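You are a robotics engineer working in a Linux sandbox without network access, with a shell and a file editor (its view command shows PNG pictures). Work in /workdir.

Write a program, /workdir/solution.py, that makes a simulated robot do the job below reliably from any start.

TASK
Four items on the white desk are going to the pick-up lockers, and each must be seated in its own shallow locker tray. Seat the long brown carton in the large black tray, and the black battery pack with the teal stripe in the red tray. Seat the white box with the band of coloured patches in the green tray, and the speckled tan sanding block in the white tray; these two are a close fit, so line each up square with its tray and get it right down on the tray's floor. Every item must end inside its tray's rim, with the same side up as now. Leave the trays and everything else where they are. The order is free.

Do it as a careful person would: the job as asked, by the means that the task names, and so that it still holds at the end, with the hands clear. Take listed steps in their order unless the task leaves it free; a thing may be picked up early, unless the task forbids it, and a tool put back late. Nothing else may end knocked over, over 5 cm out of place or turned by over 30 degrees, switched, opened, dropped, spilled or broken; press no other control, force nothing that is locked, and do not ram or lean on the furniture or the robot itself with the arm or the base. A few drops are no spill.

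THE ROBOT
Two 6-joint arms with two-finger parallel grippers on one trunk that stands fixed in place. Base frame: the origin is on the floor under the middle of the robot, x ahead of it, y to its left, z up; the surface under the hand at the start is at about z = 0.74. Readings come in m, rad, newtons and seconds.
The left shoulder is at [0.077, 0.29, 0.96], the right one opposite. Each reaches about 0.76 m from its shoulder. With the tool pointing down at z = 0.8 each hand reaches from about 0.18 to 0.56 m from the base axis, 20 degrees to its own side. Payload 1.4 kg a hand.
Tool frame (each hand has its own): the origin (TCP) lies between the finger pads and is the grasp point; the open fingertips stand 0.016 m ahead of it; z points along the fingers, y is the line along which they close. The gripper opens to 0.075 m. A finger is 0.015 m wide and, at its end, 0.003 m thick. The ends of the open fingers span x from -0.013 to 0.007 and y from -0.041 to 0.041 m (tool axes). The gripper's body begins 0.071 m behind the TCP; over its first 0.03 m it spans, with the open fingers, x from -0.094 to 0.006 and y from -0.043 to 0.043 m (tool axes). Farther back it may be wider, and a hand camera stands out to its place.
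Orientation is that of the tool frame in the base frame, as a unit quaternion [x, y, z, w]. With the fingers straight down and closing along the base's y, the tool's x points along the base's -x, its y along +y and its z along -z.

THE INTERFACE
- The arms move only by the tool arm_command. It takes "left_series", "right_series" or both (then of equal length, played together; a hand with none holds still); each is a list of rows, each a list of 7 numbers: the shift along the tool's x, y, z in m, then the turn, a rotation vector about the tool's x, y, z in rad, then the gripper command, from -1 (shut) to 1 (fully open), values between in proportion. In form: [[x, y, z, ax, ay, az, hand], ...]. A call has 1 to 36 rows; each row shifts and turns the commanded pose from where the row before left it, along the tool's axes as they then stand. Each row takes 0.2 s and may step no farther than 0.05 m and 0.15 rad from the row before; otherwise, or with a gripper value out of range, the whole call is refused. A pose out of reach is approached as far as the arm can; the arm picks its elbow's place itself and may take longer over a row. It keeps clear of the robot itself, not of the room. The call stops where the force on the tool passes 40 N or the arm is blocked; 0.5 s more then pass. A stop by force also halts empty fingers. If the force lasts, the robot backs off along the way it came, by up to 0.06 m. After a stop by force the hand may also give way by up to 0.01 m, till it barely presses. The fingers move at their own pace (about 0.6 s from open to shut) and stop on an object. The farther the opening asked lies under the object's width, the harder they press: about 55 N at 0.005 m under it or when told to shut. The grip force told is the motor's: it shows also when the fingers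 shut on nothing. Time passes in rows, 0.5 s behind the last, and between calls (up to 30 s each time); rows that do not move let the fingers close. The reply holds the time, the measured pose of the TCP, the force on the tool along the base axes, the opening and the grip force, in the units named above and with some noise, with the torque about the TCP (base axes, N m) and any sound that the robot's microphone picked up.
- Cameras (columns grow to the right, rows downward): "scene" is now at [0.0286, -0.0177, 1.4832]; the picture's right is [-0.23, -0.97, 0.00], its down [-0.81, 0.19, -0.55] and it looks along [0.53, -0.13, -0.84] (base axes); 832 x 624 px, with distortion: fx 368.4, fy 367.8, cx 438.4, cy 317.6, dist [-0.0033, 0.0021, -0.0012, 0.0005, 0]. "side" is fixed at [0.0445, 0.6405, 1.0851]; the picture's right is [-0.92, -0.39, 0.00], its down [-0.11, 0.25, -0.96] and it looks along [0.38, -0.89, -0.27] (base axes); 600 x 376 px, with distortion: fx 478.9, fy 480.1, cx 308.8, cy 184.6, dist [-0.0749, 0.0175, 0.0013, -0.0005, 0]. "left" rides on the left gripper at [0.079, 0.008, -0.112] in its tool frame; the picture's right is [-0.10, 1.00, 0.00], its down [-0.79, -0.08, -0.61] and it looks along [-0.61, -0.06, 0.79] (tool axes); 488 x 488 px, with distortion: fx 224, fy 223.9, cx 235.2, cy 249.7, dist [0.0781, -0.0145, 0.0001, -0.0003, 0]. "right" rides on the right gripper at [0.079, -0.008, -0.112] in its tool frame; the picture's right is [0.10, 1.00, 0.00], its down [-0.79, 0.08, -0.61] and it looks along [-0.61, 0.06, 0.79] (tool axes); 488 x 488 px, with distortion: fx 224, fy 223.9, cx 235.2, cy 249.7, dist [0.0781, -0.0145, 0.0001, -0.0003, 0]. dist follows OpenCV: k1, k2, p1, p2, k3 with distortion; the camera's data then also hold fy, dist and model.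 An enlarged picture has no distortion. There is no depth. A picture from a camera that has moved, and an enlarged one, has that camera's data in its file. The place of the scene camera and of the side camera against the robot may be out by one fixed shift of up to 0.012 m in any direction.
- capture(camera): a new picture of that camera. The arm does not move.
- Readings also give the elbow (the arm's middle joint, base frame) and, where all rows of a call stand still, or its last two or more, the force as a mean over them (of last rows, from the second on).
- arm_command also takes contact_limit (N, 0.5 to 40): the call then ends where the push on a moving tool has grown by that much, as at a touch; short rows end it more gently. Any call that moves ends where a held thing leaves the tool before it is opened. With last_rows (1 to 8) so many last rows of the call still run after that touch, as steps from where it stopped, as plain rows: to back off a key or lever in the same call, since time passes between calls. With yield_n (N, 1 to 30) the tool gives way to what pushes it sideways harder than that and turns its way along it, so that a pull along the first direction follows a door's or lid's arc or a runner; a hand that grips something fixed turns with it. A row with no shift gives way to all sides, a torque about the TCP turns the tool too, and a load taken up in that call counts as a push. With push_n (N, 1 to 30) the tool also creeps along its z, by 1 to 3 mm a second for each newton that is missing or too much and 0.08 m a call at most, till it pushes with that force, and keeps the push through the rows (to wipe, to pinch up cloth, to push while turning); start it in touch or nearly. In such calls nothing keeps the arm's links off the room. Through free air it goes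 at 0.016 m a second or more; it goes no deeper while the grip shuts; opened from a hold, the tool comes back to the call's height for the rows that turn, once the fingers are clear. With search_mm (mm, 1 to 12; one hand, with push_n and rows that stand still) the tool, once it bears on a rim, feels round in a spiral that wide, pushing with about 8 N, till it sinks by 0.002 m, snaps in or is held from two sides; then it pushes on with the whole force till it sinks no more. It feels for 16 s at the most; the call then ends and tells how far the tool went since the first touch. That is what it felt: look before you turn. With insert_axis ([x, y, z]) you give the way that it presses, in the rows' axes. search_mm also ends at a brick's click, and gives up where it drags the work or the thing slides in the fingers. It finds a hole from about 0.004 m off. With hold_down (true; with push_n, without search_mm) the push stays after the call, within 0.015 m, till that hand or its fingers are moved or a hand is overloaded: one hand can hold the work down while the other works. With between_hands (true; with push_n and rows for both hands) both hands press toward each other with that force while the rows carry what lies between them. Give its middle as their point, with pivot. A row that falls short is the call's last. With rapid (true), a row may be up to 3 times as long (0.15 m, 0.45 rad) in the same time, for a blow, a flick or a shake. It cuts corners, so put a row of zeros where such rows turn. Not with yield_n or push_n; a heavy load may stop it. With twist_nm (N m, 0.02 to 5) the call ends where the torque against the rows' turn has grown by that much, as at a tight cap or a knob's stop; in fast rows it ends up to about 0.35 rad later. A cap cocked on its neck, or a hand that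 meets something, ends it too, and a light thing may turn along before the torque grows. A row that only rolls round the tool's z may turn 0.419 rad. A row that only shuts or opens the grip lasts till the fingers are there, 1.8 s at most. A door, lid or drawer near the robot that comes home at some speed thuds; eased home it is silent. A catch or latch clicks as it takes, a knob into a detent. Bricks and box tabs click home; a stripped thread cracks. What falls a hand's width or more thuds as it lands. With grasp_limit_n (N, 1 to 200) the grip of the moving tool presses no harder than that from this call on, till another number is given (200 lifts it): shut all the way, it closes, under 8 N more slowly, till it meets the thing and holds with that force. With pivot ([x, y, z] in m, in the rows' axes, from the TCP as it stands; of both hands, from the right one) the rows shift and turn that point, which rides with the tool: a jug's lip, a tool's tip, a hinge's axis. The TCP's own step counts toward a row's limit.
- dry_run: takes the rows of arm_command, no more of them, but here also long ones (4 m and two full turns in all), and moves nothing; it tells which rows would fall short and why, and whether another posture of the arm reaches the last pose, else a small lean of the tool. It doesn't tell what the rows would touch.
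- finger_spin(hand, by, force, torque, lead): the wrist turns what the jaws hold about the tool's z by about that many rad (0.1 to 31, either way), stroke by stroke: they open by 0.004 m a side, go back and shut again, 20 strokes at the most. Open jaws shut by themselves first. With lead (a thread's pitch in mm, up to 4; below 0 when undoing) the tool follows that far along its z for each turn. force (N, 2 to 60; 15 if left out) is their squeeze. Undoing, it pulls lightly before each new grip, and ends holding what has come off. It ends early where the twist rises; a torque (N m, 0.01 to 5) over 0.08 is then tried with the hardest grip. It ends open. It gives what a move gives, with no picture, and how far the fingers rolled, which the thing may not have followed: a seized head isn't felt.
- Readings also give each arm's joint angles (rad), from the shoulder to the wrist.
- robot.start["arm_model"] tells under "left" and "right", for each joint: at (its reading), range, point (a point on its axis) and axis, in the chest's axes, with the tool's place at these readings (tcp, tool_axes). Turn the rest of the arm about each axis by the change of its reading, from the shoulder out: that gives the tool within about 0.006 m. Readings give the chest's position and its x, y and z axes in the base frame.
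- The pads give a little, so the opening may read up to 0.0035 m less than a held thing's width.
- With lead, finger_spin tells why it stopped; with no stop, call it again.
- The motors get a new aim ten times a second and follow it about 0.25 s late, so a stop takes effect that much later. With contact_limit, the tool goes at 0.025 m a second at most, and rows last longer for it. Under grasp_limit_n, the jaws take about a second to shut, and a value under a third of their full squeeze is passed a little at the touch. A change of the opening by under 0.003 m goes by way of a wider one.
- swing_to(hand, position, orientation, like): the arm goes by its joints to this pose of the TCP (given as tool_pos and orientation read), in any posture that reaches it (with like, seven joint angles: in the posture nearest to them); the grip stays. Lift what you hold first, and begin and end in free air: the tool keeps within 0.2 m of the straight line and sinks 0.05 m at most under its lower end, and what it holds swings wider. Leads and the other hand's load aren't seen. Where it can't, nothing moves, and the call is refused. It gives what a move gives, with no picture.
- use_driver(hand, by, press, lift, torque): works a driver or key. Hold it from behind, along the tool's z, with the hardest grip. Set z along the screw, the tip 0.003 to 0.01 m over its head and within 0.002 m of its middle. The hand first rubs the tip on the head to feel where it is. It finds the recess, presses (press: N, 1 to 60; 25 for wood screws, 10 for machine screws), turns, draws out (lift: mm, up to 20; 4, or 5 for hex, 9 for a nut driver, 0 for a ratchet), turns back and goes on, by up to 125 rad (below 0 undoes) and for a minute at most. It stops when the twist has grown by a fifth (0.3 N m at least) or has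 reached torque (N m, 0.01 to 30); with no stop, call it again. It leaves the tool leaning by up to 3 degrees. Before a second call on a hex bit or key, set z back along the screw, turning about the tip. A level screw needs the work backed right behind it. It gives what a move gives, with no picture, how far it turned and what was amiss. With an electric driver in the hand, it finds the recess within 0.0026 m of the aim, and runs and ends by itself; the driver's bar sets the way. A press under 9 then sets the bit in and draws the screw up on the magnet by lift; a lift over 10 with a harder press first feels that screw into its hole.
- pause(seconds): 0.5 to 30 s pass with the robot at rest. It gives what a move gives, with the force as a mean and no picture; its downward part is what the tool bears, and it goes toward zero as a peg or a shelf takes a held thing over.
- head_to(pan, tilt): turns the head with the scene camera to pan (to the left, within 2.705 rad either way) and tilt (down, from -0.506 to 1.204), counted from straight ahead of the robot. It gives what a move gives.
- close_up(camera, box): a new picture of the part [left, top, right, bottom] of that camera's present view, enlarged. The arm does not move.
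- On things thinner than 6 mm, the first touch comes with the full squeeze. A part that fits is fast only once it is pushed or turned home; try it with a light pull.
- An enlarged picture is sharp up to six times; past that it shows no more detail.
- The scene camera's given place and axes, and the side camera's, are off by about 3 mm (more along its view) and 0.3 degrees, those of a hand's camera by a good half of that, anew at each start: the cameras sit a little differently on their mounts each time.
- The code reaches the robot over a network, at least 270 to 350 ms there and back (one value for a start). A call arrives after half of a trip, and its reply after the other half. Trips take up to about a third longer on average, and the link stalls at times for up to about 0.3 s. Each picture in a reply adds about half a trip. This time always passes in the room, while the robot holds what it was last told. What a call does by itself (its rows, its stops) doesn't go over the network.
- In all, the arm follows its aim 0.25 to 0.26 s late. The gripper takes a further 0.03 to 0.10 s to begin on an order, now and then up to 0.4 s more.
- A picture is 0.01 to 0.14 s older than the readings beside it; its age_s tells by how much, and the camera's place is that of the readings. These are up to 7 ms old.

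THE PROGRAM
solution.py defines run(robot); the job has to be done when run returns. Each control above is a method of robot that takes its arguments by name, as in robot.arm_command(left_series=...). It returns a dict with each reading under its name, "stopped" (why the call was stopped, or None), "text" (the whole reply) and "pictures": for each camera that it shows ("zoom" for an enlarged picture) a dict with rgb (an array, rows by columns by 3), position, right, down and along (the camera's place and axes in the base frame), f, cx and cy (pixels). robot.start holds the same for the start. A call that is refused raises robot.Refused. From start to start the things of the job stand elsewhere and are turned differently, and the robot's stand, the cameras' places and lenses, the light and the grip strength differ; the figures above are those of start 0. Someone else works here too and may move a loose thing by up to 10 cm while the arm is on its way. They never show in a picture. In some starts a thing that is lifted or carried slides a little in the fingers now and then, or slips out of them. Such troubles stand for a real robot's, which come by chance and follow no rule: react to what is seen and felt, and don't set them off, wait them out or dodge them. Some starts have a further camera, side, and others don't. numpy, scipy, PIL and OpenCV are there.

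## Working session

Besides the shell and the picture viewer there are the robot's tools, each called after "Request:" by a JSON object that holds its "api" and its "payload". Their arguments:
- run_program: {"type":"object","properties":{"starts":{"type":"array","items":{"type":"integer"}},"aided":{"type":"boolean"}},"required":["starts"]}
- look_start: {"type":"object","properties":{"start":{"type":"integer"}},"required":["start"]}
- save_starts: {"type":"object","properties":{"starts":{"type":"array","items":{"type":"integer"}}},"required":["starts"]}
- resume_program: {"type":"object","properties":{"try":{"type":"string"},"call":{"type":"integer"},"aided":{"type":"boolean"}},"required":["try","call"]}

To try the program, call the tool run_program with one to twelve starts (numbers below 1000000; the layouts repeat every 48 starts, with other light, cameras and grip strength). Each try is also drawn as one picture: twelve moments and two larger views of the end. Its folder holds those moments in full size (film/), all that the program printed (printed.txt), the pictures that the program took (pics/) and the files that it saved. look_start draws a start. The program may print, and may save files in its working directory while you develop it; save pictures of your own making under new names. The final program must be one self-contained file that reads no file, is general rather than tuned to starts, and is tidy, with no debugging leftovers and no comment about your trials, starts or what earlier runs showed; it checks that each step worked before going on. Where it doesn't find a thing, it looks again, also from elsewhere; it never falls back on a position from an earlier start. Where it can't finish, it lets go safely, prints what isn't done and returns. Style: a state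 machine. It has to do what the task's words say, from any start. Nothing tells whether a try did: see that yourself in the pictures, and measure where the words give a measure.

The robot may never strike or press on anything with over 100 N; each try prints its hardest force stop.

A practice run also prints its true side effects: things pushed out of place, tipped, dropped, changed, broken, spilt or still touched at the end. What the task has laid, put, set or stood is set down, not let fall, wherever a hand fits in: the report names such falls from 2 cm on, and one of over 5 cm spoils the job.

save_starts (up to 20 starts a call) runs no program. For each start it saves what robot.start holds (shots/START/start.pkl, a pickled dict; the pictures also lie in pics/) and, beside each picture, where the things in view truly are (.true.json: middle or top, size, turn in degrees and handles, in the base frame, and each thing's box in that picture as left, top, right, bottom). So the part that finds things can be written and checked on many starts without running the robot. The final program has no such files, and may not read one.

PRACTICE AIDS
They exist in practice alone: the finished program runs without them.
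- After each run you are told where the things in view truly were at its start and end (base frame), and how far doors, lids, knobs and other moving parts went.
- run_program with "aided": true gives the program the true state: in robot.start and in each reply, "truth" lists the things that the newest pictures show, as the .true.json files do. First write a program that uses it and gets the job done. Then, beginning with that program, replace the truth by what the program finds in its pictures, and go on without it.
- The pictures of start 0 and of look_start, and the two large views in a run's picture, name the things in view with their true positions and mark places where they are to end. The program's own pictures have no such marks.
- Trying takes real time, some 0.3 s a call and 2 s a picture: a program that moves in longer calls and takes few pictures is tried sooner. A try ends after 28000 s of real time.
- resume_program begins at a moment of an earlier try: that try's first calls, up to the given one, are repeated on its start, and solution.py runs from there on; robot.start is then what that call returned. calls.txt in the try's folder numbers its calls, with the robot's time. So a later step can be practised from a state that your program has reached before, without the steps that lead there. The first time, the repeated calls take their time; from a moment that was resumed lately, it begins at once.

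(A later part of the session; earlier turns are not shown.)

```bash
cd /workdir && cat src/c_survey.py src/d_hand.py src/e_arm.py
```

```text
# ---------------------------------------------------------------- finding things from the head camera

class TopView:
    """A level square of the room, seen from above and turned by any angle."""
    MIDDLE = np.array([0.52, -0.05])
    CELL = 0.002
    SIZE = 400

    def __init__(self, view, z):
        ticks = (np.arange(self.SIZE) - self.SIZE / 2) * self.CELL
        x, y = np.meshgrid(ticks + self.MIDDLE[0], ticks + self.MIDDLE[1])
        self.points = np.stack([x, y, np.full_like(x, z)], axis=-1)
        self.pixels = view.project(self.points)
        self.rgb = sample(cv2.GaussianBlur(view.rgb, (0, 0), 1.0), self.pixels)

    def turned(self, image, yaw):
        half = self.SIZE / 2
        matrix = cv2.getRotationMatrix2D((half, half), np.degrees(yaw), 1.0)
        return cv2.warpAffine(image, matrix, (self.SIZE, self.SIZE), borderMode=cv2.BORDER_REPLICATE)

    def place(self, column, row, yaw):
        cells = np.array([column - self.SIZE / 2, row - self.SIZE / 2, 0])
        return self.MIDDLE + (rot(UP * yaw) @ cells)[:2] * self.CELL


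def find_desk_corner(view):
    """The desk's near left corner, where the edge between its pale top and the dark floor ends."""
    top = TopView(view, DESK_Z)
    light = cv2.blur(top.rgb.min(axis=2), (3, 3))
    light = light / (light + 80)
    step = np.array([[-1, 0, 0, 0, 0, 0, 1]], np.float32)
    front = cv2.blur(cv2.filter2D(light, -1, step), (1, 200), anchor=(0, 199))
    edge = np.maximum(cv2.filter2D(light, -1, -step.T), 0)
    left = cv2.blur(edge, (120, 1), anchor=(0, 0))
    ends = cv2.blur(edge, (25, 1), anchor=(0, 0)) - cv2.blur(edge, (25, 1), anchor=(24, 0))
    paler = cv2.blur(light, (150, 100), anchor=(0, 99)) - cv2.blur(light, (110, 15), anchor=(0, 0))
    score = left * np.maximum(ends, 0) * np.maximum(paler, 0) * np.sqrt(np.maximum(front, 0))
    score *= top.points[..., 1] > -0.1
    _, best, _, (column, row) = cv2.minMaxLoc(cv2.GaussianBlur(score, (0, 0), 2))
    return top.place(column, row, 0.0) if best > 0.0005 else None


class OutlineFinder:
    """Searches the whole desk for the outline and colour of a thing that stands flat on it."""
    YAWS = np.radians(np.arange(-90, 90, 4.0))
    KERNEL = np.array([[0.25, -0.25, -0.5, 0, 0.5, 0.25, -0.25]], np.float32)

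    def __init__(self, view, inset):
        self.view, self.inset = view, inset
        self.levels = {}

    def level(self, z):
        """The top view at this height and, for each yaw, its edges across x and across y.
        Glare counts as a faint edge, since it may hide one."""
        if z not in self.levels:
            top, edges = TopView(self.view, z), []
            faint = 1.5 * sample(self.view.glare, top.pixels)
            for yaw in self.YAWS:
                image, least = top.turned(top.rgb, yaw), top.turned(faint, yaw)
                slopes = (cv2.filter2D(cv2.blur(image, (1, 7)), -1, self.KERNEL),
                          cv2.filter2D(cv2.blur(image, (7, 1)), -1, self.KERNEL.T))
                sizes = [np.maximum(cv2.transform(np.abs(slope), np.full((1, 3), 1 / 3)), least) for slope in slopes]
                edges.append([(255 * size / (size + 4)).astype(np.uint8) for size in sizes])
            self.levels[z] = top, edges
        return self.levels[z]

    def candidates(self, name, count, taken, occupied):
        """The likeliest poses.  taken marks pixels that belong to something else, occupied lists such places."""
        view, size, is_item = self.view, SHAPES[name].size, name in TRAY_OF
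        (_, foot_edges), (top, top_edges) = self.level(DESK_Z), self.level(DESK_Z + size[2])
        colour = sample(np.maximum(view.colour(name), view.glare * is_item) * (taken == 0), top.pixels)
        side_colour = sample(view.side_colour(name), TopView(view, DESK_Z + 0.6 * size[2]).pixels)
        allowed = (self.inset(top.points) > 0).astype(np.float32)
        for place in occupied:
            allowed[np.linalg.norm(top.points[..., :2] - place, axis=-1) < 0.045] = 0
        halves = [int(round(side / 2 / top.CELL)) for side in size[:2]]
        cells = np.arange(top.SIZE, dtype=np.float32) - top.SIZE / 2
        ranked = []
        for yaw, upper, lower in zip(self.YAWS, top_edges, foot_edges):
            eye = rot(-UP * yaw)[:2, :2] @ (view.camera[:2, 3] - top.MIDDLE) / top.CELL
            outline, outline_length, sides, sides_length = 0, 0, 0, 1e-3
            for axis in (0, 1):
                span = 2 * halves[1 - axis] - 7
                lines = [cv2.blur(image.astype(np.float32), (1, span) if axis == 0 else (span, 1))
                         for image in (upper[axis], lower[axis], top.turned(side_colour, yaw))]
                for sign in (-1, 1):
                    faces_eye = np.expand_dims(sign * (eye[axis] - cells) > halves[axis] + 40, axis).astype(np.float32)
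                    upper_line, lower_line, side = (np.roll(line, -sign * halves[axis], 1 - axis) for line in lines)
                    outline, outline_length = outline + upper_line + lower_line * faces_eye, outline_length + faces_eye + 1
                    sides, sides_length = sides + side * faces_eye, sides_length + faces_eye
            fill = cv2.blur(top.turned(colour, yaw), (2 * halves[0] - 3, 2 * halves[1] - 3))
            if is_item:
                fill = np.minimum(fill, 0.25 + sides / sides_length)
            score = outline / outline_length * np.minimum(1, 1.3 * fill) * top.turned(allowed, yaw)
            for _ in range(3):
                _, best, _, (column, row) = cv2.minMaxLoc(score)
                ranked.append((best, *top.place(column, row, yaw), yaw))
                cv2.circle(score, (column, row), 8, 0, -1)
        chosen = []
        for _, x, y, yaw in sorted(ranked, reverse=True):
            if all(np.hypot(x - cx, y - cy) > 0.008 or abs(fold(yaw - cyaw)) > 0.2 for cx, cy, cyaw in chosen):
                chosen.append((x, y, yaw))
        return [flat_pose(*candidate) for candidate in chosen[:count]]


# ---------------------------------------------------------------- the gripper's shape (tool axes)

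FULL_OPENING = 0.075
FINGER_FRONT = 0.007
# Cuts across a finger: their z, the x of the slanted back edge, and the finger's thickness.
FINGER_SECTIONS = ((0.016, -0.010, 0.003), (0.006, -0.021, 0.005), (-0.008, -0.036, 0.010),
                   (-0.024, -0.053, 0.020), (-0.036, -0.066, 0.032), (-0.066, -0.094, 0.034))


def finger_outline(opening, side):
    return np.array([[(x, side * (opening / 2 + y), z) for x in (back, FINGER_FRONT) for y in (0, thickness)]
                     for z, back, thickness in FINGER_SECTIONS])


def hand_spheres(opening):
    """Rows of x, y, z and radius that outline the fingers, the gripper's body and its camera."""
    fingers = np.vstack([finger_outline(opening, side).reshape(-1, 3) for side in (-1, 1)])
    body = [(x, y, -0.09, 0.02) for x in (-0.076, -0.044, -0.012) for y in (-0.028, 0, 0.028)]
    rest = [(-0.044, 0, -0.13, 0.038), (-0.044, 0, -0.166, 0.04), (0.04, 0, -0.125, 0.01), (0.088, 0, -0.123, 0.02)]
    return np.vstack([np.c_[fingers, np.zeros(len(fingers))], body, rest])


def hide(view, hulls, angle=0.02):
    """Marks the part of a hand camera's view that some convex bodies cover, and an angle round them."""
    mask, margin = np.zeros_like(view.hidden), 2 * int(view.focal * angle) + 1
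    for hull in hulls:
        fill_hull(mask, view.project(hull, view.mount))
    view.hidden |= cv2.dilate(mask, np.ones((margin, margin), np.uint8))


def hide_palm(view):
    hide(view, [list(itertools.product((-0.094, 0.014), (-0.055, 0.055), (-0.062, -0.10)))])


def hide_fingers(view, opening):
    outlines = [finger_outline(opening, side) for side in (-1, 1)]
    hide(view, [np.vstack(pair) for sections in outlines for pair in zip(sections, sections[1:])])


# ---------------------------------------------------------------- the arms

class Kinematics:
    """One arm in closed form.  Joint values here are: swing, shoulder pitch from upright, elbow bend,
    wrist pitch, wrist side angle and tool roll."""
    SHOULDER_OUT = 0.02
    UPPER_ARM = 0.264
    FOREARM = np.hypot(0.245, 0.06)
    FOREARM_RISE = np.arctan2(0.06, 0.245)
    WRIST = 0.074
    WRIST_IN_TOOL = np.array([-0.044, 0.0, -0.1664])
    LOW = np.array([-1.6, -1.50, FOREARM_RISE + 0.1, -1.53, -1.5, -2.05])
    HIGH = np.array([1.6, 2.03, 3.0, 1.53, 1.5, 2.05])

    def __init__(self, base):
        self.base = np.asarray(base, float)

    def solve(self, tools):
        """Joint values for tool poses, and by how much each pose lies within the stretched arm's reach."""
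        x, z = tools[..., :3, 0], tools[..., :3, 2]
        wrist = tools[..., :3, 3] + tools[..., :3, :3] @ self.WRIST_IN_TOOL - self.base
        swing = np.arctan2(wrist[..., 1], wrist[..., 0])
        outward = np.stack([np.cos(swing), np.sin(swing), 0 * swing], axis=-1)
        sideways = np.cross(UP, outward)
        pitch = np.arctan2(-z[..., 2], np.sum(z * outward, axis=-1))
        side = np.arcsin(np.clip(np.sum(z * sideways, axis=-1), -1, 1))
        under = -np.sin(pitch)[..., None] * outward - np.cos(pitch)[..., None] * UP
        roll = np.arctan2(np.sum(np.cross(under, x) * z, axis=-1), np.sum(under * x, axis=-1))
        out = np.hypot(wrist[..., 0], wrist[..., 1]) - self.SHOULDER_OUT - self.WRIST * np.cos(pitch)
        up = wrist[..., 2] + self.WRIST * np.sin(pitch)
        cosine = (out ** 2 + up ** 2 - self.UPPER_ARM ** 2 - self.FOREARM ** 2) / (2 * self.UPPER_ARM * self.FOREARM)
        bend = np.arccos(np.clip(cosine, -1, 1))
        shoulder = np.arctan2(out, up) - np.arctan2(self.FOREARM * np.sin(bend),
                                                    self.UPPER_ARM + self.FOREARM * np.cos(bend))
        elbow = bend + self.FOREARM_RISE
        joints = np.stack([swing, shoulder, elbow, pitch - shoulder - elbow + np.pi / 2, side, roll], axis=-1)
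        return joints, self.UPPER_ARM + self.FOREARM - np.hypot(out, up)

    def play(self, joints):
        """The angle between the joints and the nearest end of their ranges; the straight elbow doesn't count."""
        return np.minimum(np.delete(joints - self.LOW, 2, axis=-1).min(axis=-1), (self.HIGH - joints).min(axis=-1))

    def links(self, joints):
        """The places of the elbow and of the wrist's pitch joint."""
        swing, shoulder, elbow = np.moveaxis(joints[..., :3, None], -2, 0)
        outward = np.concatenate([np.cos(swing), np.sin(swing), 0 * swing], axis=-1)
        forearm = shoulder + elbow - self.FOREARM_RISE
        elbow_at = (self.base + outward * (self.SHOULDER_OUT + self.UPPER_ARM * np.sin(shoulder))
                    + UP * self.UPPER_ARM * np.cos(shoulder))
        return elbow_at, elbow_at + self.FOREARM * (outward * np.sin(forearm) + UP * np.cos(forearm))

    def tool(self, joints):
        wrist = rot(UP * joints[0]) @ rot([0, joints[1:4].sum() - np.pi / 2, 0])
        axes = wrist @ rot(UP * joints[4]) @ rot([0, np.pi / 2, 0]) @ rot(UP * joints[5])
        return pose(self.links(joints)[1] + wrist[:, 0] * self.WRIST - axes @ self.WRIST_IN_TOOL, axes)


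class Halted(Exception):
    """A move ended early."""


class Arm:
    """Steers one arm by its true pose, which is its reading plus the error last seen by its camera."""
    PARKED = np.array([0.0, -0.9, 2.12, 1.13, 0.0, 0.0])
    FRICTION = np.radians([0.19, 0.68, 0.34, 0.28, 0.2, 0.21])    # how far each moving joint trails its aim
    MOST_SAG = 0.1
    MOST_FORCE = 22
    CLOSE_UP = [44, 0, 444, 340]

    def __init__(self, robot, side):
        self.robot, self.side, self.reply = robot, side, robot.start
        points = np.array(robot.start["arm_model"][side]["point"]) + robot.start["chest position"]
        self.kinematics = Kinematics((*points[0, :2], points[1, 2]))
        self.mount = inverse(self.reading) @ View(robot.start["pictures"][side]).camera
        self.command, self.grip = self.reading, 1.0
        self.error, self.sag = np.zeros(6), np.zeros(6)
        self.last_seen = None    # the reading at which the camera last found the tool's true pose
        self.located = self.parked = self.settled = False

    @property
    def reading(self):
        axes = Rotation.from_quat(self.reply[self.side + "_orientation"]).as_matrix()
        return pose(self.reply[self.side + "_tool_pos"], axes)

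    @property
    def tool(self):
        return nudged(self.reading, self.error)

    @property
    def opening(self):
        return self.reply[self.side + "_grip_width"]

    def as_read(self, tools):
        """What the readings would be with the tool truly at these poses."""
        readings = np.array(tools)
        readings[..., :3, 3] -= self.error[:3]
        readings[..., :3, :3] = rot(-self.error[3:]) @ readings[..., :3, :3]
        return readings

    def solve(self, tools):
        """Joint values that bring the tool truly to these poses, and the reach to spare."""
        return self.kinematics.solve(self.as_read(tools))

    def drawn_in(self, tools):
        """The poses, moved toward the shoulder where they lie out of reach."""
        tools = np.array(tools)
        for _ in range(4):
            excess = np.maximum(0.0035 - self.solve(tools)[1], 0)
            tools[..., :3, 3] += unit((self.kinematics.base - tools[..., :3, 3]) * (1, 1, 0)) * excess[..., None]
        return tools

    def joint_path(self, *stations):
        """Poses on straight lines through the given joint values."""
        return [nudged(self.kinematics.tool(joints), self.error) for start, end in zip(stations, stations[1:])
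                for joints in np.linspace(start, end, 2 + int(np.abs(end - start).max() / 0.08))[1:]]

    def send(self, commands, **options):
        stations = [self.command]
        for command in commands:
            stations += between(stations[-1], command, 0.045, 0.14)
        self.settled = False
        for first in range(0, len(stations) - 1, 36):
            batch = stations[first:first + 37]
            rows = [[*offset(inverse(start) @ end, pose()).tolist(), self.grip] for start, end in zip(batch, batch[1:])]
            self.reply = self.robot.arm_command(**{self.side + "_series": rows}, **options)
            self.command = batch[-1]
            fell_short = any("out of reach" in key for key in self.reply)
            if self.reply["stopped"] or (fell_short and gap(self.command, self.reading)[0] > 0.05):
                self.command = self.reading
                raise Halted(self.reply["stopped"] or "out of reach")

    def follow(self, path, **options):
        """Moves along true poses.  Each soft joint is aimed ahead by its sag and by its friction,
        and turns slowly under a load, so that the tool doesn't dip."""
        self.settle()
        here = self.kinematics.solve(self.reading)[0]
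        lag = self.kinematics.solve(self.command)[0] - here
        self.sag = self.sag.clip(lag - self.FRICTION, lag + self.FRICTION).clip(-self.MOST_SAG, self.MOST_SAG)
        lead, commands, pace = lag - self.sag, [], 0.03 if self.grip < 0 else 0.09
        for station in self.solve(path)[0]:
            lead = np.clip(lead + self.FRICTION * (station - here) / 0.003, -self.FRICTION, self.FRICTION)
            commands += [self.kinematics.tool(np.clip(joints + self.sag + lead, Kinematics.LOW, Kinematics.HIGH))
                         for joints in np.linspace(here, station, 2 + int(np.abs(station - here)[1:4].max() / pace))[1:]]
            here = station
        self.parked = False
        self.send(commands, **options)
        self.settle()
        if np.linalg.norm(self.reply[self.side + "_wrist_force"]) > self.MOST_FORCE:
            self.relax()
            raise Halted("the hand presses on something")

    def move_to(self, tool, step=0.015, **options):
        self.settle()
        self.follow(between(self.tool, self.drawn_in(tool), step, 4 * step), **options)

    def rise(self, height):
        self.settle()
        self.steer(shifted(self.tool, UP * height), 0.008, 0.01, 2)

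    def relax(self):
        """Aims the motors at where the tool is, so that it neither presses nor bears its load."""
        self.settle()
        self.send([self.reading])
        self.sag = np.zeros(6)

    def settle(self):
        """Waits until the arm stands still."""
        for _ in range(8):
            if self.settled:
                return
            before = self.reading
            self.reply = self.robot.pause(seconds=0.5)
            self.settled = np.all(gap(before, self.reading) < (0.0005, 0.004))

    def steer(self, tool, tolerance, step=0.006, rounds=3, **options):
        """Moves to a pose, and corrects by the readings until it is within the tolerance."""
        tool = self.drawn_in(tool)
        for _ in range(rounds):
            self.settle()
            if np.all(gap(tool, self.tool) < (tolerance, 8 * tolerance)):
                return
            self.move_to(tool, step, **options)

    def set_opening(self, opening, **options):
        self.grip = float(np.clip(2 * opening / FULL_OPENING - 1, -1, 1))
        self.send([self.command], **options)
        self.settle()

    def open_to(self, opening):
        """Opens the fingers.  If something stops them from outside, they give way again so as not to lift it."""
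        self.set_opening(opening)
        if self.opening < opening - 0.002:
            self.set_opening(self.opening - 0.0035)

    def park(self):
        """Folds the arm straight back toward its shoulder, then swings it out of the head camera's view."""
        if not self.parked:
            self.settle()
            joints = self.solve(self.tool)[0]
            self.follow(self.joint_path(joints, np.r_[joints[0], self.PARKED[1:]], self.PARKED))
            self.parked = True
            self.settle()
            if gap(self.command, self.reading)[0] > 0.008:
                self.command = self.reading

    def picture(self):
        """A view from the hand's camera, placed by the true pose of the tool."""
        self.settle()
        self.reply = {**self.reply, **self.robot.close_up(camera=self.side, box=self.CLOSE_UP)}
        view = View(self.reply["pictures"]["zoom"], self.mount)
        view.camera = self.tool @ self.mount
        hide_palm(view)
        return view
```

```bash
cd /workdir && cat src/f_desk.py src/g_plan.py
```

```text
# ---------------------------------------------------------------- the map of the desk

@dataclass
class Obstacle:
    """A box about the middle of its underside; a hollow one has only the walls of a tray."""
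    frame: np.ndarray
    size: tuple
    hollow: bool = False

    def distance(self, points):
        half = np.array(self.size) / 2
        beyond = np.abs(apply(inverse(self.frame), points) - UP * half[2]) - half
        across = np.linalg.norm(np.maximum(beyond[..., :2], 0), axis=-1) + np.minimum(beyond[..., :2].max(axis=-1), 0)
        if self.hollow:
            across = np.maximum(across, -across - TRAY_WALL)
        return (np.hypot(np.maximum(across, 0), np.maximum(beyond[..., 2], 0))
                + np.minimum(np.maximum(across, beyond[..., 2]), 0))


def obstacle(name, frame):
    return Obstacle(frame, SHAPES[name].size, SHAPES[name].hollow)


def underside(name):
    """Points spread over an item's underside."""
    length, width, _ = SHAPES[name].size
    along = np.linspace(-length / 2, length / 2, 2 + int(length / 0.015))
    return np.array(list(itertools.product(along, np.linspace(-width / 2, width / 2, 5), [0.0])))


def room_in_tray(name, local, tray=None):
    """How far an item's underside, posed in the frame of a tray (its own by default), stays inside the rim."""
    inner = np.array(SHAPES[tray or TRAY_OF[name]].size[:2]) / 2 - TRAY_WALL
    return np.min(inner - np.abs(corners_of(name, local)[:4, :2]))


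@dataclass
class Sighting:
    """What a hand picture tells: the tool's true pose, the things' poses, and how well each thing fits."""
    tool: np.ndarray
    things: dict
    fits: dict

    @property
    def quality(self):
        return sum(fit.edges * fit.count for fit in self.fits.values()) / (5 + sum(fit.count for fit in self.fits.values()))

    @property
    def support(self):
        """How many more edge pieces are found than chance would give."""
        return sum((fit.edges - 0.25) * fit.count for fit in self.fits.values())


class Desk:
    """Where the desk and the things on it are, as the cameras last showed."""
    WORK_AREA = np.array([0.49, 0.5])
    # Furniture round the work area, from the desk's near left corner: ranges of x and y, and height.
    FURNITURE = {"tent": ((0.068, 0.8), (-1.1, -0.505), 1.0), "spools": ((0.5, 0.8), (-0.505, 0.0), 0.4),
                 "left rack foot": ((0.435, 0.8), (-0.075, -0.055), 0.015),
                 "right rack foot": ((0.435, 0.8), (-0.505, -0.485), 0.015),
                 "side table": ((0.0, 0.8), (0.09, 0.8), 0.15), "lamp": ((0.1, 0.8), (0.23, 0.8), 0.6)}
    SEARCH_ORDER = ("green tray", "red tray", "black tray", "carton", "battery",
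                    "sanding block", "white tray", "white box")
    LOOK_ALIKE = {"battery": "black tray", "sanding block": "carton", "white box": "white tray"}
    LEAST_SCORE = {**dict.fromkeys(SHAPES, 0.42), "black tray": 0.3, "white box": 0.48}

    def __init__(self):
        self.corner = None
        self.things = {}

    def inset(self, points):
        """How far points lie inside the work area."""
        inward = (points[..., :2] - self.corner) * (1, -1)
        return np.minimum(inward, self.WORK_AREA - inward).min(axis=-1)

    def obstacles(self, *leave_out):
        result = {name: obstacle(name, frame) for name, frame in without(self.things, *leave_out).items()}
        for name, (xs, ys, height) in self.FURNITURE.items():
            middle = self.corner + (np.mean(xs), np.mean(ys))
            result[name] = Obstacle(flat_pose(*middle, 0.0), (np.ptp(xs), np.ptp(ys), height))
        return result

    def trays_under(self, name, frame):
        if name not in TRAY_OF:
            return []
        points = apply(frame, underside(name)) * (1, 1, 0) + UP * (DESK_Z + TRAY_FLOOR)
        return [other for other, tray in self.things.items()
                if SHAPES[other].hollow and Obstacle(tray, SHAPES[other].size).distance(points).min() < -0.002]

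    def freedom(self, name, shift, turn_degrees):
        """The spread of a thing's pose.  Only an item on or in a tray may stand higher or askew."""
        if self.trays_under(name, self.things[name]):
            return spread(shift, turn_degrees)
        return level_spread(shift, turn_degrees)

    def is_seated(self, name):
        if name not in self.things or TRAY_OF[name] not in self.things:
            return False
        local = inverse(self.things[TRAY_OF[name]]) @ self.things[name]
        heights = corners_of(name, local)[:4, 2] - TRAY_FLOOR
        return room_in_tray(name, local) > -0.002 and heights.max() < 0.0065

    def search(self, view, names):
        """Finds the named things in a view of the desk; those that it doesn't show leave the map."""
        finder = OutlineFinder(view, self.inset)
        carrier = view.camera @ inverse(view.mount)
        for name in (name for name in self.SEARCH_ORDER if name in names):
            taken, rival = view.hidden.copy(), self.LOOK_ALIKE.get(name)
            if rival in self.things:
                fill_hull(taken, view.project(corners_of(rival, self.things[rival])))
            others, close = without(self.things, name), level_spread(0.004, 2)
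            occupied = [frame[:2, 3] for other, frame in others.items() if SHAPES[other].hollow == SHAPES[name].hollow]
            frame, fit = max((settle_on_edges(view, carrier, name, candidate, close, others)
                              for candidate in finder.candidates(name, 5, taken, occupied)),
                             key=lambda found: found[1].certainty)
            for tray in self.trays_under(name, frame)[:1]:
                frame, fit = settle_on_edges(view, carrier, name, shifted(frame, UP * TRAY_FLOOR), close, others)
                if room_in_tray(name, inverse(self.things[tray]) @ frame, tray) < -0.004:
                    on_rim = shifted(frame, UP * 0.006)
                    frame, fit = settle_on_edges(view, carrier, name, on_rim, spread(0.005, 5), others)
            if name in self.things:
                known, known_fit = settle_on_edges(view, carrier, name, self.things.pop(name), close, others)
                if known_fit.certainty > 0.88 * fit.certainty:
                    frame, fit = known, known_fit
            if fit.certainty > self.LEAST_SCORE[name]:
                self.things[name] = frame

    def locate_hand(self, view, expected, deviation, held):
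        """Finds the hand in the map, first near the expected pose and then farther off; a pose that is farther
        off needs much more support from the picture.  held: the item in the hand, posed in the tool's axes."""
        best = self.sighting(view, expected, deviation, expected, held)
        wide = spread(0.008, 2.5)
        to_beat = best.support + 3 + 12 * np.mean(1 - deviation / wide)
        for turn in ((0, 0, 0), (0, 4, 0), (0, -4, 0), (4, 0, 0), (-4, 0, 0)):
            if best.quality > 0.48:
                break
            other = self.sighting(view, nudged(expected, spread(0.0, turn)), wide, expected, held)
            if other.support > to_beat:
                best, to_beat = other, other.support + 3
        return best

    def sighting(self, view, tool, deviation, expected, held):
        things = without(self.things, *held)
        for scale in (1.0, 0.4):
            occluders = {name: tool @ frame for name, frame in held.items()}
            tool = seek_carrier(view, tool, deviation * scale, things, occluders)
        hand = Guess(tool, 1.5 * deviation, expected)
        guesses = {name: Guess(frame, self.freedom(name, 0.0015, 0.8)) for name, frame in things.items()}
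        fit_edges(view, hand, guesses, occluders)
        things = {name: guess.pose for name, guess in guesses.items()}
        return Sighting(hand.pose, things, {name: match(view, hand.pose @ view.mount, name, frame, {**things, **occluders})
                                            for name, frame in things.items()})


# ---------------------------------------------------------------- choosing grasps and paths

STRAIGHT_DOWN = pose(axes=np.diag([-1.0, 1.0, -1.0]))
END_FOR_END = turned(yaw=180)
HOVER = 0.075
FOREARM_RADII = (0.04, 0.044, 0.048, 0.053, 0.058, 0.058, 0.058, 0.058, 0.058)    # from the wrist to the elbow
STAND = Obstacle(pose((-0.1, 0, 0)), (0.516, 2.0, 0.855))    # the robot's own table, which it keeps clear of


def grasps_of(name):
    """Poses of the tool in an item's frame, and how poor each is.  The fingers close across the item,
    lean along it, and keep their tips above the rim of the tray that it will stand in."""
    length, _, height = SHAPES[name].size
    tips = finger_outline(0.0, 1)[0]
    levels = np.unique(np.minimum((0.019, 0.025), height - 0.014))
    poses, costs = [], []
    for lean, along in itertools.product(range(-20, 56, 5), np.linspace(-0.38, 0.38, 9) * length):
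        axes = turned(pitch=-lean) @ STRAIGHT_DOWN
        lever = along + 0.006 * np.sin(np.radians(lean))
        for level in levels:
            poses.append(shifted(axes, (along, 0, level - apply(axes, tips)[:, 2].min())))
            costs.append((lean / (35 if lean > 0 else 12)) ** 2 + (lever / 0.02) ** 2 + 100 * (level - levels[0]))
    return np.array(poses), np.array(costs)


def seats_of(name):
    """Poses of an item in its tray's frame from which it comes to lie on the floor, and how poor each is."""
    poses, costs = [], []
    yaws = (0,) if name in CLOSE_FITS else (0, -4, 4, -8, 8)
    for roll, pitch, yaw, shift in itertools.product((0, -7, 7, -14, 14), (0, -8, 8), yaws, (0, -9, 9)):
        local = shifted(turned(roll, pitch, yaw), (shift / 1000, 0, 0))
        local = shifted(local, UP * (TRAY_FLOOR - corners_of(name, local)[:, 2].min()))
        cost = (roll / 6) ** 2 + (pitch / 5) ** 2 + (yaw / 4) ** 2 + (shift / 8) ** 2
        if cost == 0 or room_in_tray(name, local) > 0.0034:
            poses += [local, local @ END_FOR_END]
            costs += [cost, cost]
    return np.array(poses), np.array(costs)


def skews():
    """Turns by which the open fingers may be out of square with an item; closing them squares it."""
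    angles = list(itertools.product((0, -7, 7, -14, 14), repeat=2))
    return (np.array([turned(roll, 0, yaw) for roll, yaw in angles]),
            np.array([(roll / 5.5) ** 2 + (yaw / 8) ** 2 for roll, yaw in angles]))


GRASPS = {name: grasps_of(name) for name in TRAY_OF}
SEATS = {name: seats_of(name) for name in TRAY_OF}
SKEWS = skews()


def clearances(arm, tools, opening, obstacles):
    """For each tool pose, the arm's distance from each obstacle (last axis), and from the desk or the stand."""
    spheres = hand_spheres(opening)
    elbow, wrist = arm.kinematics.links(arm.solve(tools)[0])
    forearm = np.linspace(wrist + arm.error[:3], elbow, len(FOREARM_RADII), axis=-2)
    points = np.concatenate([apply_each(tools, spheres[:, :3]), forearm], axis=-2)
    radii = np.r_[spheres[:, 3], FOREARM_RADII]
    distances = [(thing.distance(points) - radii).min(axis=-1) for thing in obstacles.values()]
    to_stand = STAND.distance(apply_each(arm.as_read(tools), spheres[-1:, :3]))[..., 0] - spheres[-1, 3]
    return np.stack(distances, axis=-1), np.minimum((points[..., 2] - radii).min(axis=-1) - DESK_Z, to_stand)


def best_options(arm, tools, costs, opening, obstacles, close_by=(), tried=8):
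    """tools holds several poses (second axis) for each case (first axis).  Gives for each case the least
    cost, counting reach and clearance, and which pose has it.  close_by names obstacles that may be near."""
    joints, spare = arm.solve(tools)
    raised = tools.copy()
    raised[..., 2, 3] += HOVER
    play = np.minimum(arm.kinematics.play(joints), arm.kinematics.play(arm.solve(raised)[0]) + 0.05)
    costs = costs + 0.04 / np.maximum(spare, 1e-4) + 0.1 / np.maximum(play, 1e-3)
    costs[(spare < 0.003) | (play < 0.05)] = np.inf
    cases, options = np.broadcast_arrays(np.arange(len(costs))[:, None], np.argsort(costs, axis=1)[:, :tried])
    costs = costs[cases, options]
    possible = np.isfinite(costs)
    if possible.any():
        apart, above = clearances(arm, tools[cases[possible], options[possible]], opening, obstacles)
        wanted = np.array([0.002 if name in close_by else 0.012 for name in obstacles])
        crowding = np.sum((wanted / np.maximum(apart, 1e-4)) ** 2, axis=1) + (0.005 / np.maximum(above, 1e-4)) ** 2
        costs[possible] += np.where(np.all(apart > wanted / 3, axis=1) & (above > 0.003), crowding, np.inf)
    best = costs.argmin(axis=1)
    return costs[cases[:, 0], best], options[cases[:, 0], best]


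def path_is_free(arm, tools, opening, obstacles, margin):
    tools = np.array(tools)
    joints, spare = arm.solve(tools)
    if spare.min() < 0.001 or arm.kinematics.play(joints).min() < 0 or np.abs(np.diff(joints, axis=0)).max(initial=0) > 0.7:
        return False
    apart, above = clearances(arm, tools, opening, obstacles)
    return apart.min() > margin and above.min() > 0.002


def release_opening(name):
    """Wide enough to free the item, yet too narrow for the fingertips to catch the tray from within."""
    return min(SHAPES[name].size[1] + 0.009, SHAPES[TRAY_OF[name]].size[1] - 2 * TRAY_WALL - 0.0075)


def with_clear_underside(name, frame, height):
    return shifted(frame, UP * max(0.0, DESK_Z + height - corners_of(name, frame)[:, 2].min()))


@dataclass
class Move:
    """One carry of an item.  hold and pick are tool poses in the item's frame: once it is gripped, and
    before the fingers close.  spot is where it is set down on the desk, or None for its tray."""
    name: str
    arm: Arm
    pick: np.ndarray
    hold: np.ndarray
    spot: np.ndarray
    cost: float


class Planner:
    RELAY_COST = 6.0
    CARRY_HEIGHTS = (0.028, 0.033, 0.037, 0.051, 0.062, 0.069, 0.075, 0.09)
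    DETOURS = (0.0, 0.04, -0.04, 0.08, -0.08, 0.13, -0.13)

    def __init__(self, desk, name):
        self.desk, self.name = desk, name
        self.holds, self.hold_costs = GRASPS[name]

    def picks(self, arm):
        """For each hold, the cost of picking the item up with it and the tool's pose in the item's frame."""
        centres, axes = np.tile(np.eye(4), (2, len(self.holds), 1, 1, 1))
        centres[:, 0, :3, 3], axes[:, 0, :3, :3] = self.holds[:, :3, 3], self.holds[:, :3, :3]
        options = centres @ SKEWS[0] @ axes
        options = np.concatenate([options, END_FOR_END @ options], axis=1)
        item = self.desk.things[self.name]
        obstacles = self.desk.obstacles(*self.desk.trays_under(self.name, item))
        costs, chosen = best_options(arm, item @ options, np.tile(SKEWS[1], 2), FULL_OPENING, obstacles, [self.name])
        costs, tools, approachable = costs + self.hold_costs, options[np.arange(len(options)), chosen], 0
        for k in np.argsort(costs)[:np.isfinite(costs).sum()]:
            if self.approach(arm, item @ tools[k]) is None:
                costs[k] = np.inf
            elif (approachable := approachable + 1) == 20:
                break
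        return costs, tools

    def seatings(self, arm, holds, flip=slice(None), tried=8):
        """For each hold, the cost of seating the item with it and the item's pose in the tray."""
        seats, costs = (part[flip] for part in SEATS[self.name])
        tray = TRAY_OF[self.name]
        items = self.desk.things[tray] @ seats
        costs, chosen = best_options(arm, items @ holds[:, None], costs, release_opening(self.name),
                                     self.desk.obstacles(self.name, tray), tried=tried)
        return costs, items[chosen]

    def free_spots(self):
        xs, ys = (np.arange(0.08, side - 0.06, 0.03) for side in Desk.WORK_AREA)
        spots = np.array([flat_pose(*(self.desk.corner + (x, -y)), yaw)
                          for x, y, yaw in itertools.product(xs, ys, np.radians(np.arange(0, 180, 15)))])
        points = apply_each(spots, underside(self.name) + UP * TRAY_FLOOR)
        free = self.desk.inset(points).min(axis=1) > 0.015
        for thing in self.desk.obstacles(self.name).values():
            free &= Obstacle(thing.frame, thing.size).distance(points).min(axis=1) > 0.018
        return spots[free]

    def at_spots(self, arm, spots, costs):
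        """For each spot, the least cost of holding the item there, with the hold and the item's pose."""
        few = np.argsort(costs)[:30]
        items = np.repeat(np.stack([spots, spots @ END_FOR_END], axis=1), len(few), axis=1)
        few = np.tile(few, 2)
        totals, chosen = best_options(arm, items @ self.holds[few], costs[few], FULL_OPENING,
                                      self.desk.obstacles(self.name), tried=4)
        return totals, few[chosen], items[np.arange(len(spots)), chosen]

    def approach(self, arm, tool):
        """A free path from the parked arm to above a tool pose, or None."""
        hover = arm.drawn_in(shifted(tool, UP * HOVER))
        joints = arm.solve(hover)[0]
        path = arm.joint_path(Arm.PARKED, np.r_[joints[0], Arm.PARKED[1:]], joints)
        return path if path_is_free(arm, path, FULL_OPENING, self.desk.obstacles(), 0.01) else None

    def carry(self, arm, hold, start, goal):
        """The lowest free path of the tool that takes the item from above start to above goal, or None.
        It goes round a tall thing rather than over it."""
        obstacles, sole = self.desk.obstacles(self.name), underside(self.name)
        turn = (yaw_of(goal) - yaw_of(start) + np.pi) % (2 * np.pi) - np.pi
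        aside = unit(np.cross(UP, (goal - start)[:3, 3]))
        inset = min(0.03, *self.desk.inset(np.array([start, goal])[:, :3, 3]) - 0.001)
        angles = [angle for angle in (turn, turn - np.copysign(2 * np.pi, turn)) if abs(angle) < 4.2]
        for height, detour, angle in itertools.product(self.CARRY_HEIGHTS, self.DETOURS, angles):
            first, last = (with_clear_underside(self.name, frame, height) for frame in (start, goal))
            middle = pose((first + last)[:3, 3] / 2 + aside * detour, rot(UP * angle / 2) @ first[:3, :3])
            items = np.array([first] + between(first, middle, 0.018, 0.08) + between(middle, last, 0.018, 0.08))
            tools = arm.drawn_in(items @ hold)
            points = apply_each(tools @ inverse(hold), sole)
            if (all(thing.distance(points).min() > 0.016 for thing in obstacles.values())
                    and self.desk.inset(items[:, :3, 3]).min() > inset
                    and path_is_free(arm, tools, SHAPES[self.name].size[1], obstacles, 0.006)):
                return list(tools)
        return None

    def direct_moves(self, arm, picks, seatings):
        costs = picks[0] + seatings[0]
        return [(Move(self.name, arm, picks[1][k], self.holds[k], None, costs[k]), seatings[1][k])
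                for k in np.argsort(costs)[:25]]

    def relay_moves(self, picks, seatings):
        """Moves to a free spot from which either arm can then seat the item."""
        spots = self.free_spots()
        if not len(spots):
            return []
        onward = np.min([self.at_spots(arm, spots, self.hold_costs + costs)[0] for arm, (costs, _) in seatings.items()], axis=0)
        onward += self.RELAY_COST + 8 * np.linalg.norm(spots[:, :3, 3] - self.desk.things[self.name][:3, 3], axis=1)
        moves = []
        for arm, (pick_costs, tools) in picks.items():
            costs, holds, items = self.at_spots(arm, spots, pick_costs)
            moves += [(Move(self.name, arm, tools[holds[k]], self.holds[holds[k]], items[k], costs[k] + onward[k]), items[k])
                      for k in np.argsort(costs + onward)[:25]]
        return moves

    def best_move(self, pickers, arms, relay=True):
        """The best move with free paths by which one of the pickers brings the item on, or None."""
        picks = {arm: self.picks(arm) for arm in pickers}
        seatings = {arm: self.seatings(arm, self.holds) for arm in arms}
        best = self.first_free([move for arm in pickers for move in self.direct_moves(arm, picks[arm], seatings[arm])])
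        if best is None or (relay and best.cost > self.RELAY_COST + 3):
            other = self.first_free(self.relay_moves(picks, seatings))
            if other is not None and (best is None or other.cost < best.cost):
                best = other
        return best

    def first_free(self, moves):
        for move, goal in sorted(moves, key=lambda entry: entry[0].cost):
            tool = self.desk.things[self.name] @ move.pick
            if (np.isfinite(move.cost) and self.approach(move.arm, tool)
                    and self.carry(move.arm, move.hold, tool @ inverse(move.hold), goal)):
                return move
        return None
```

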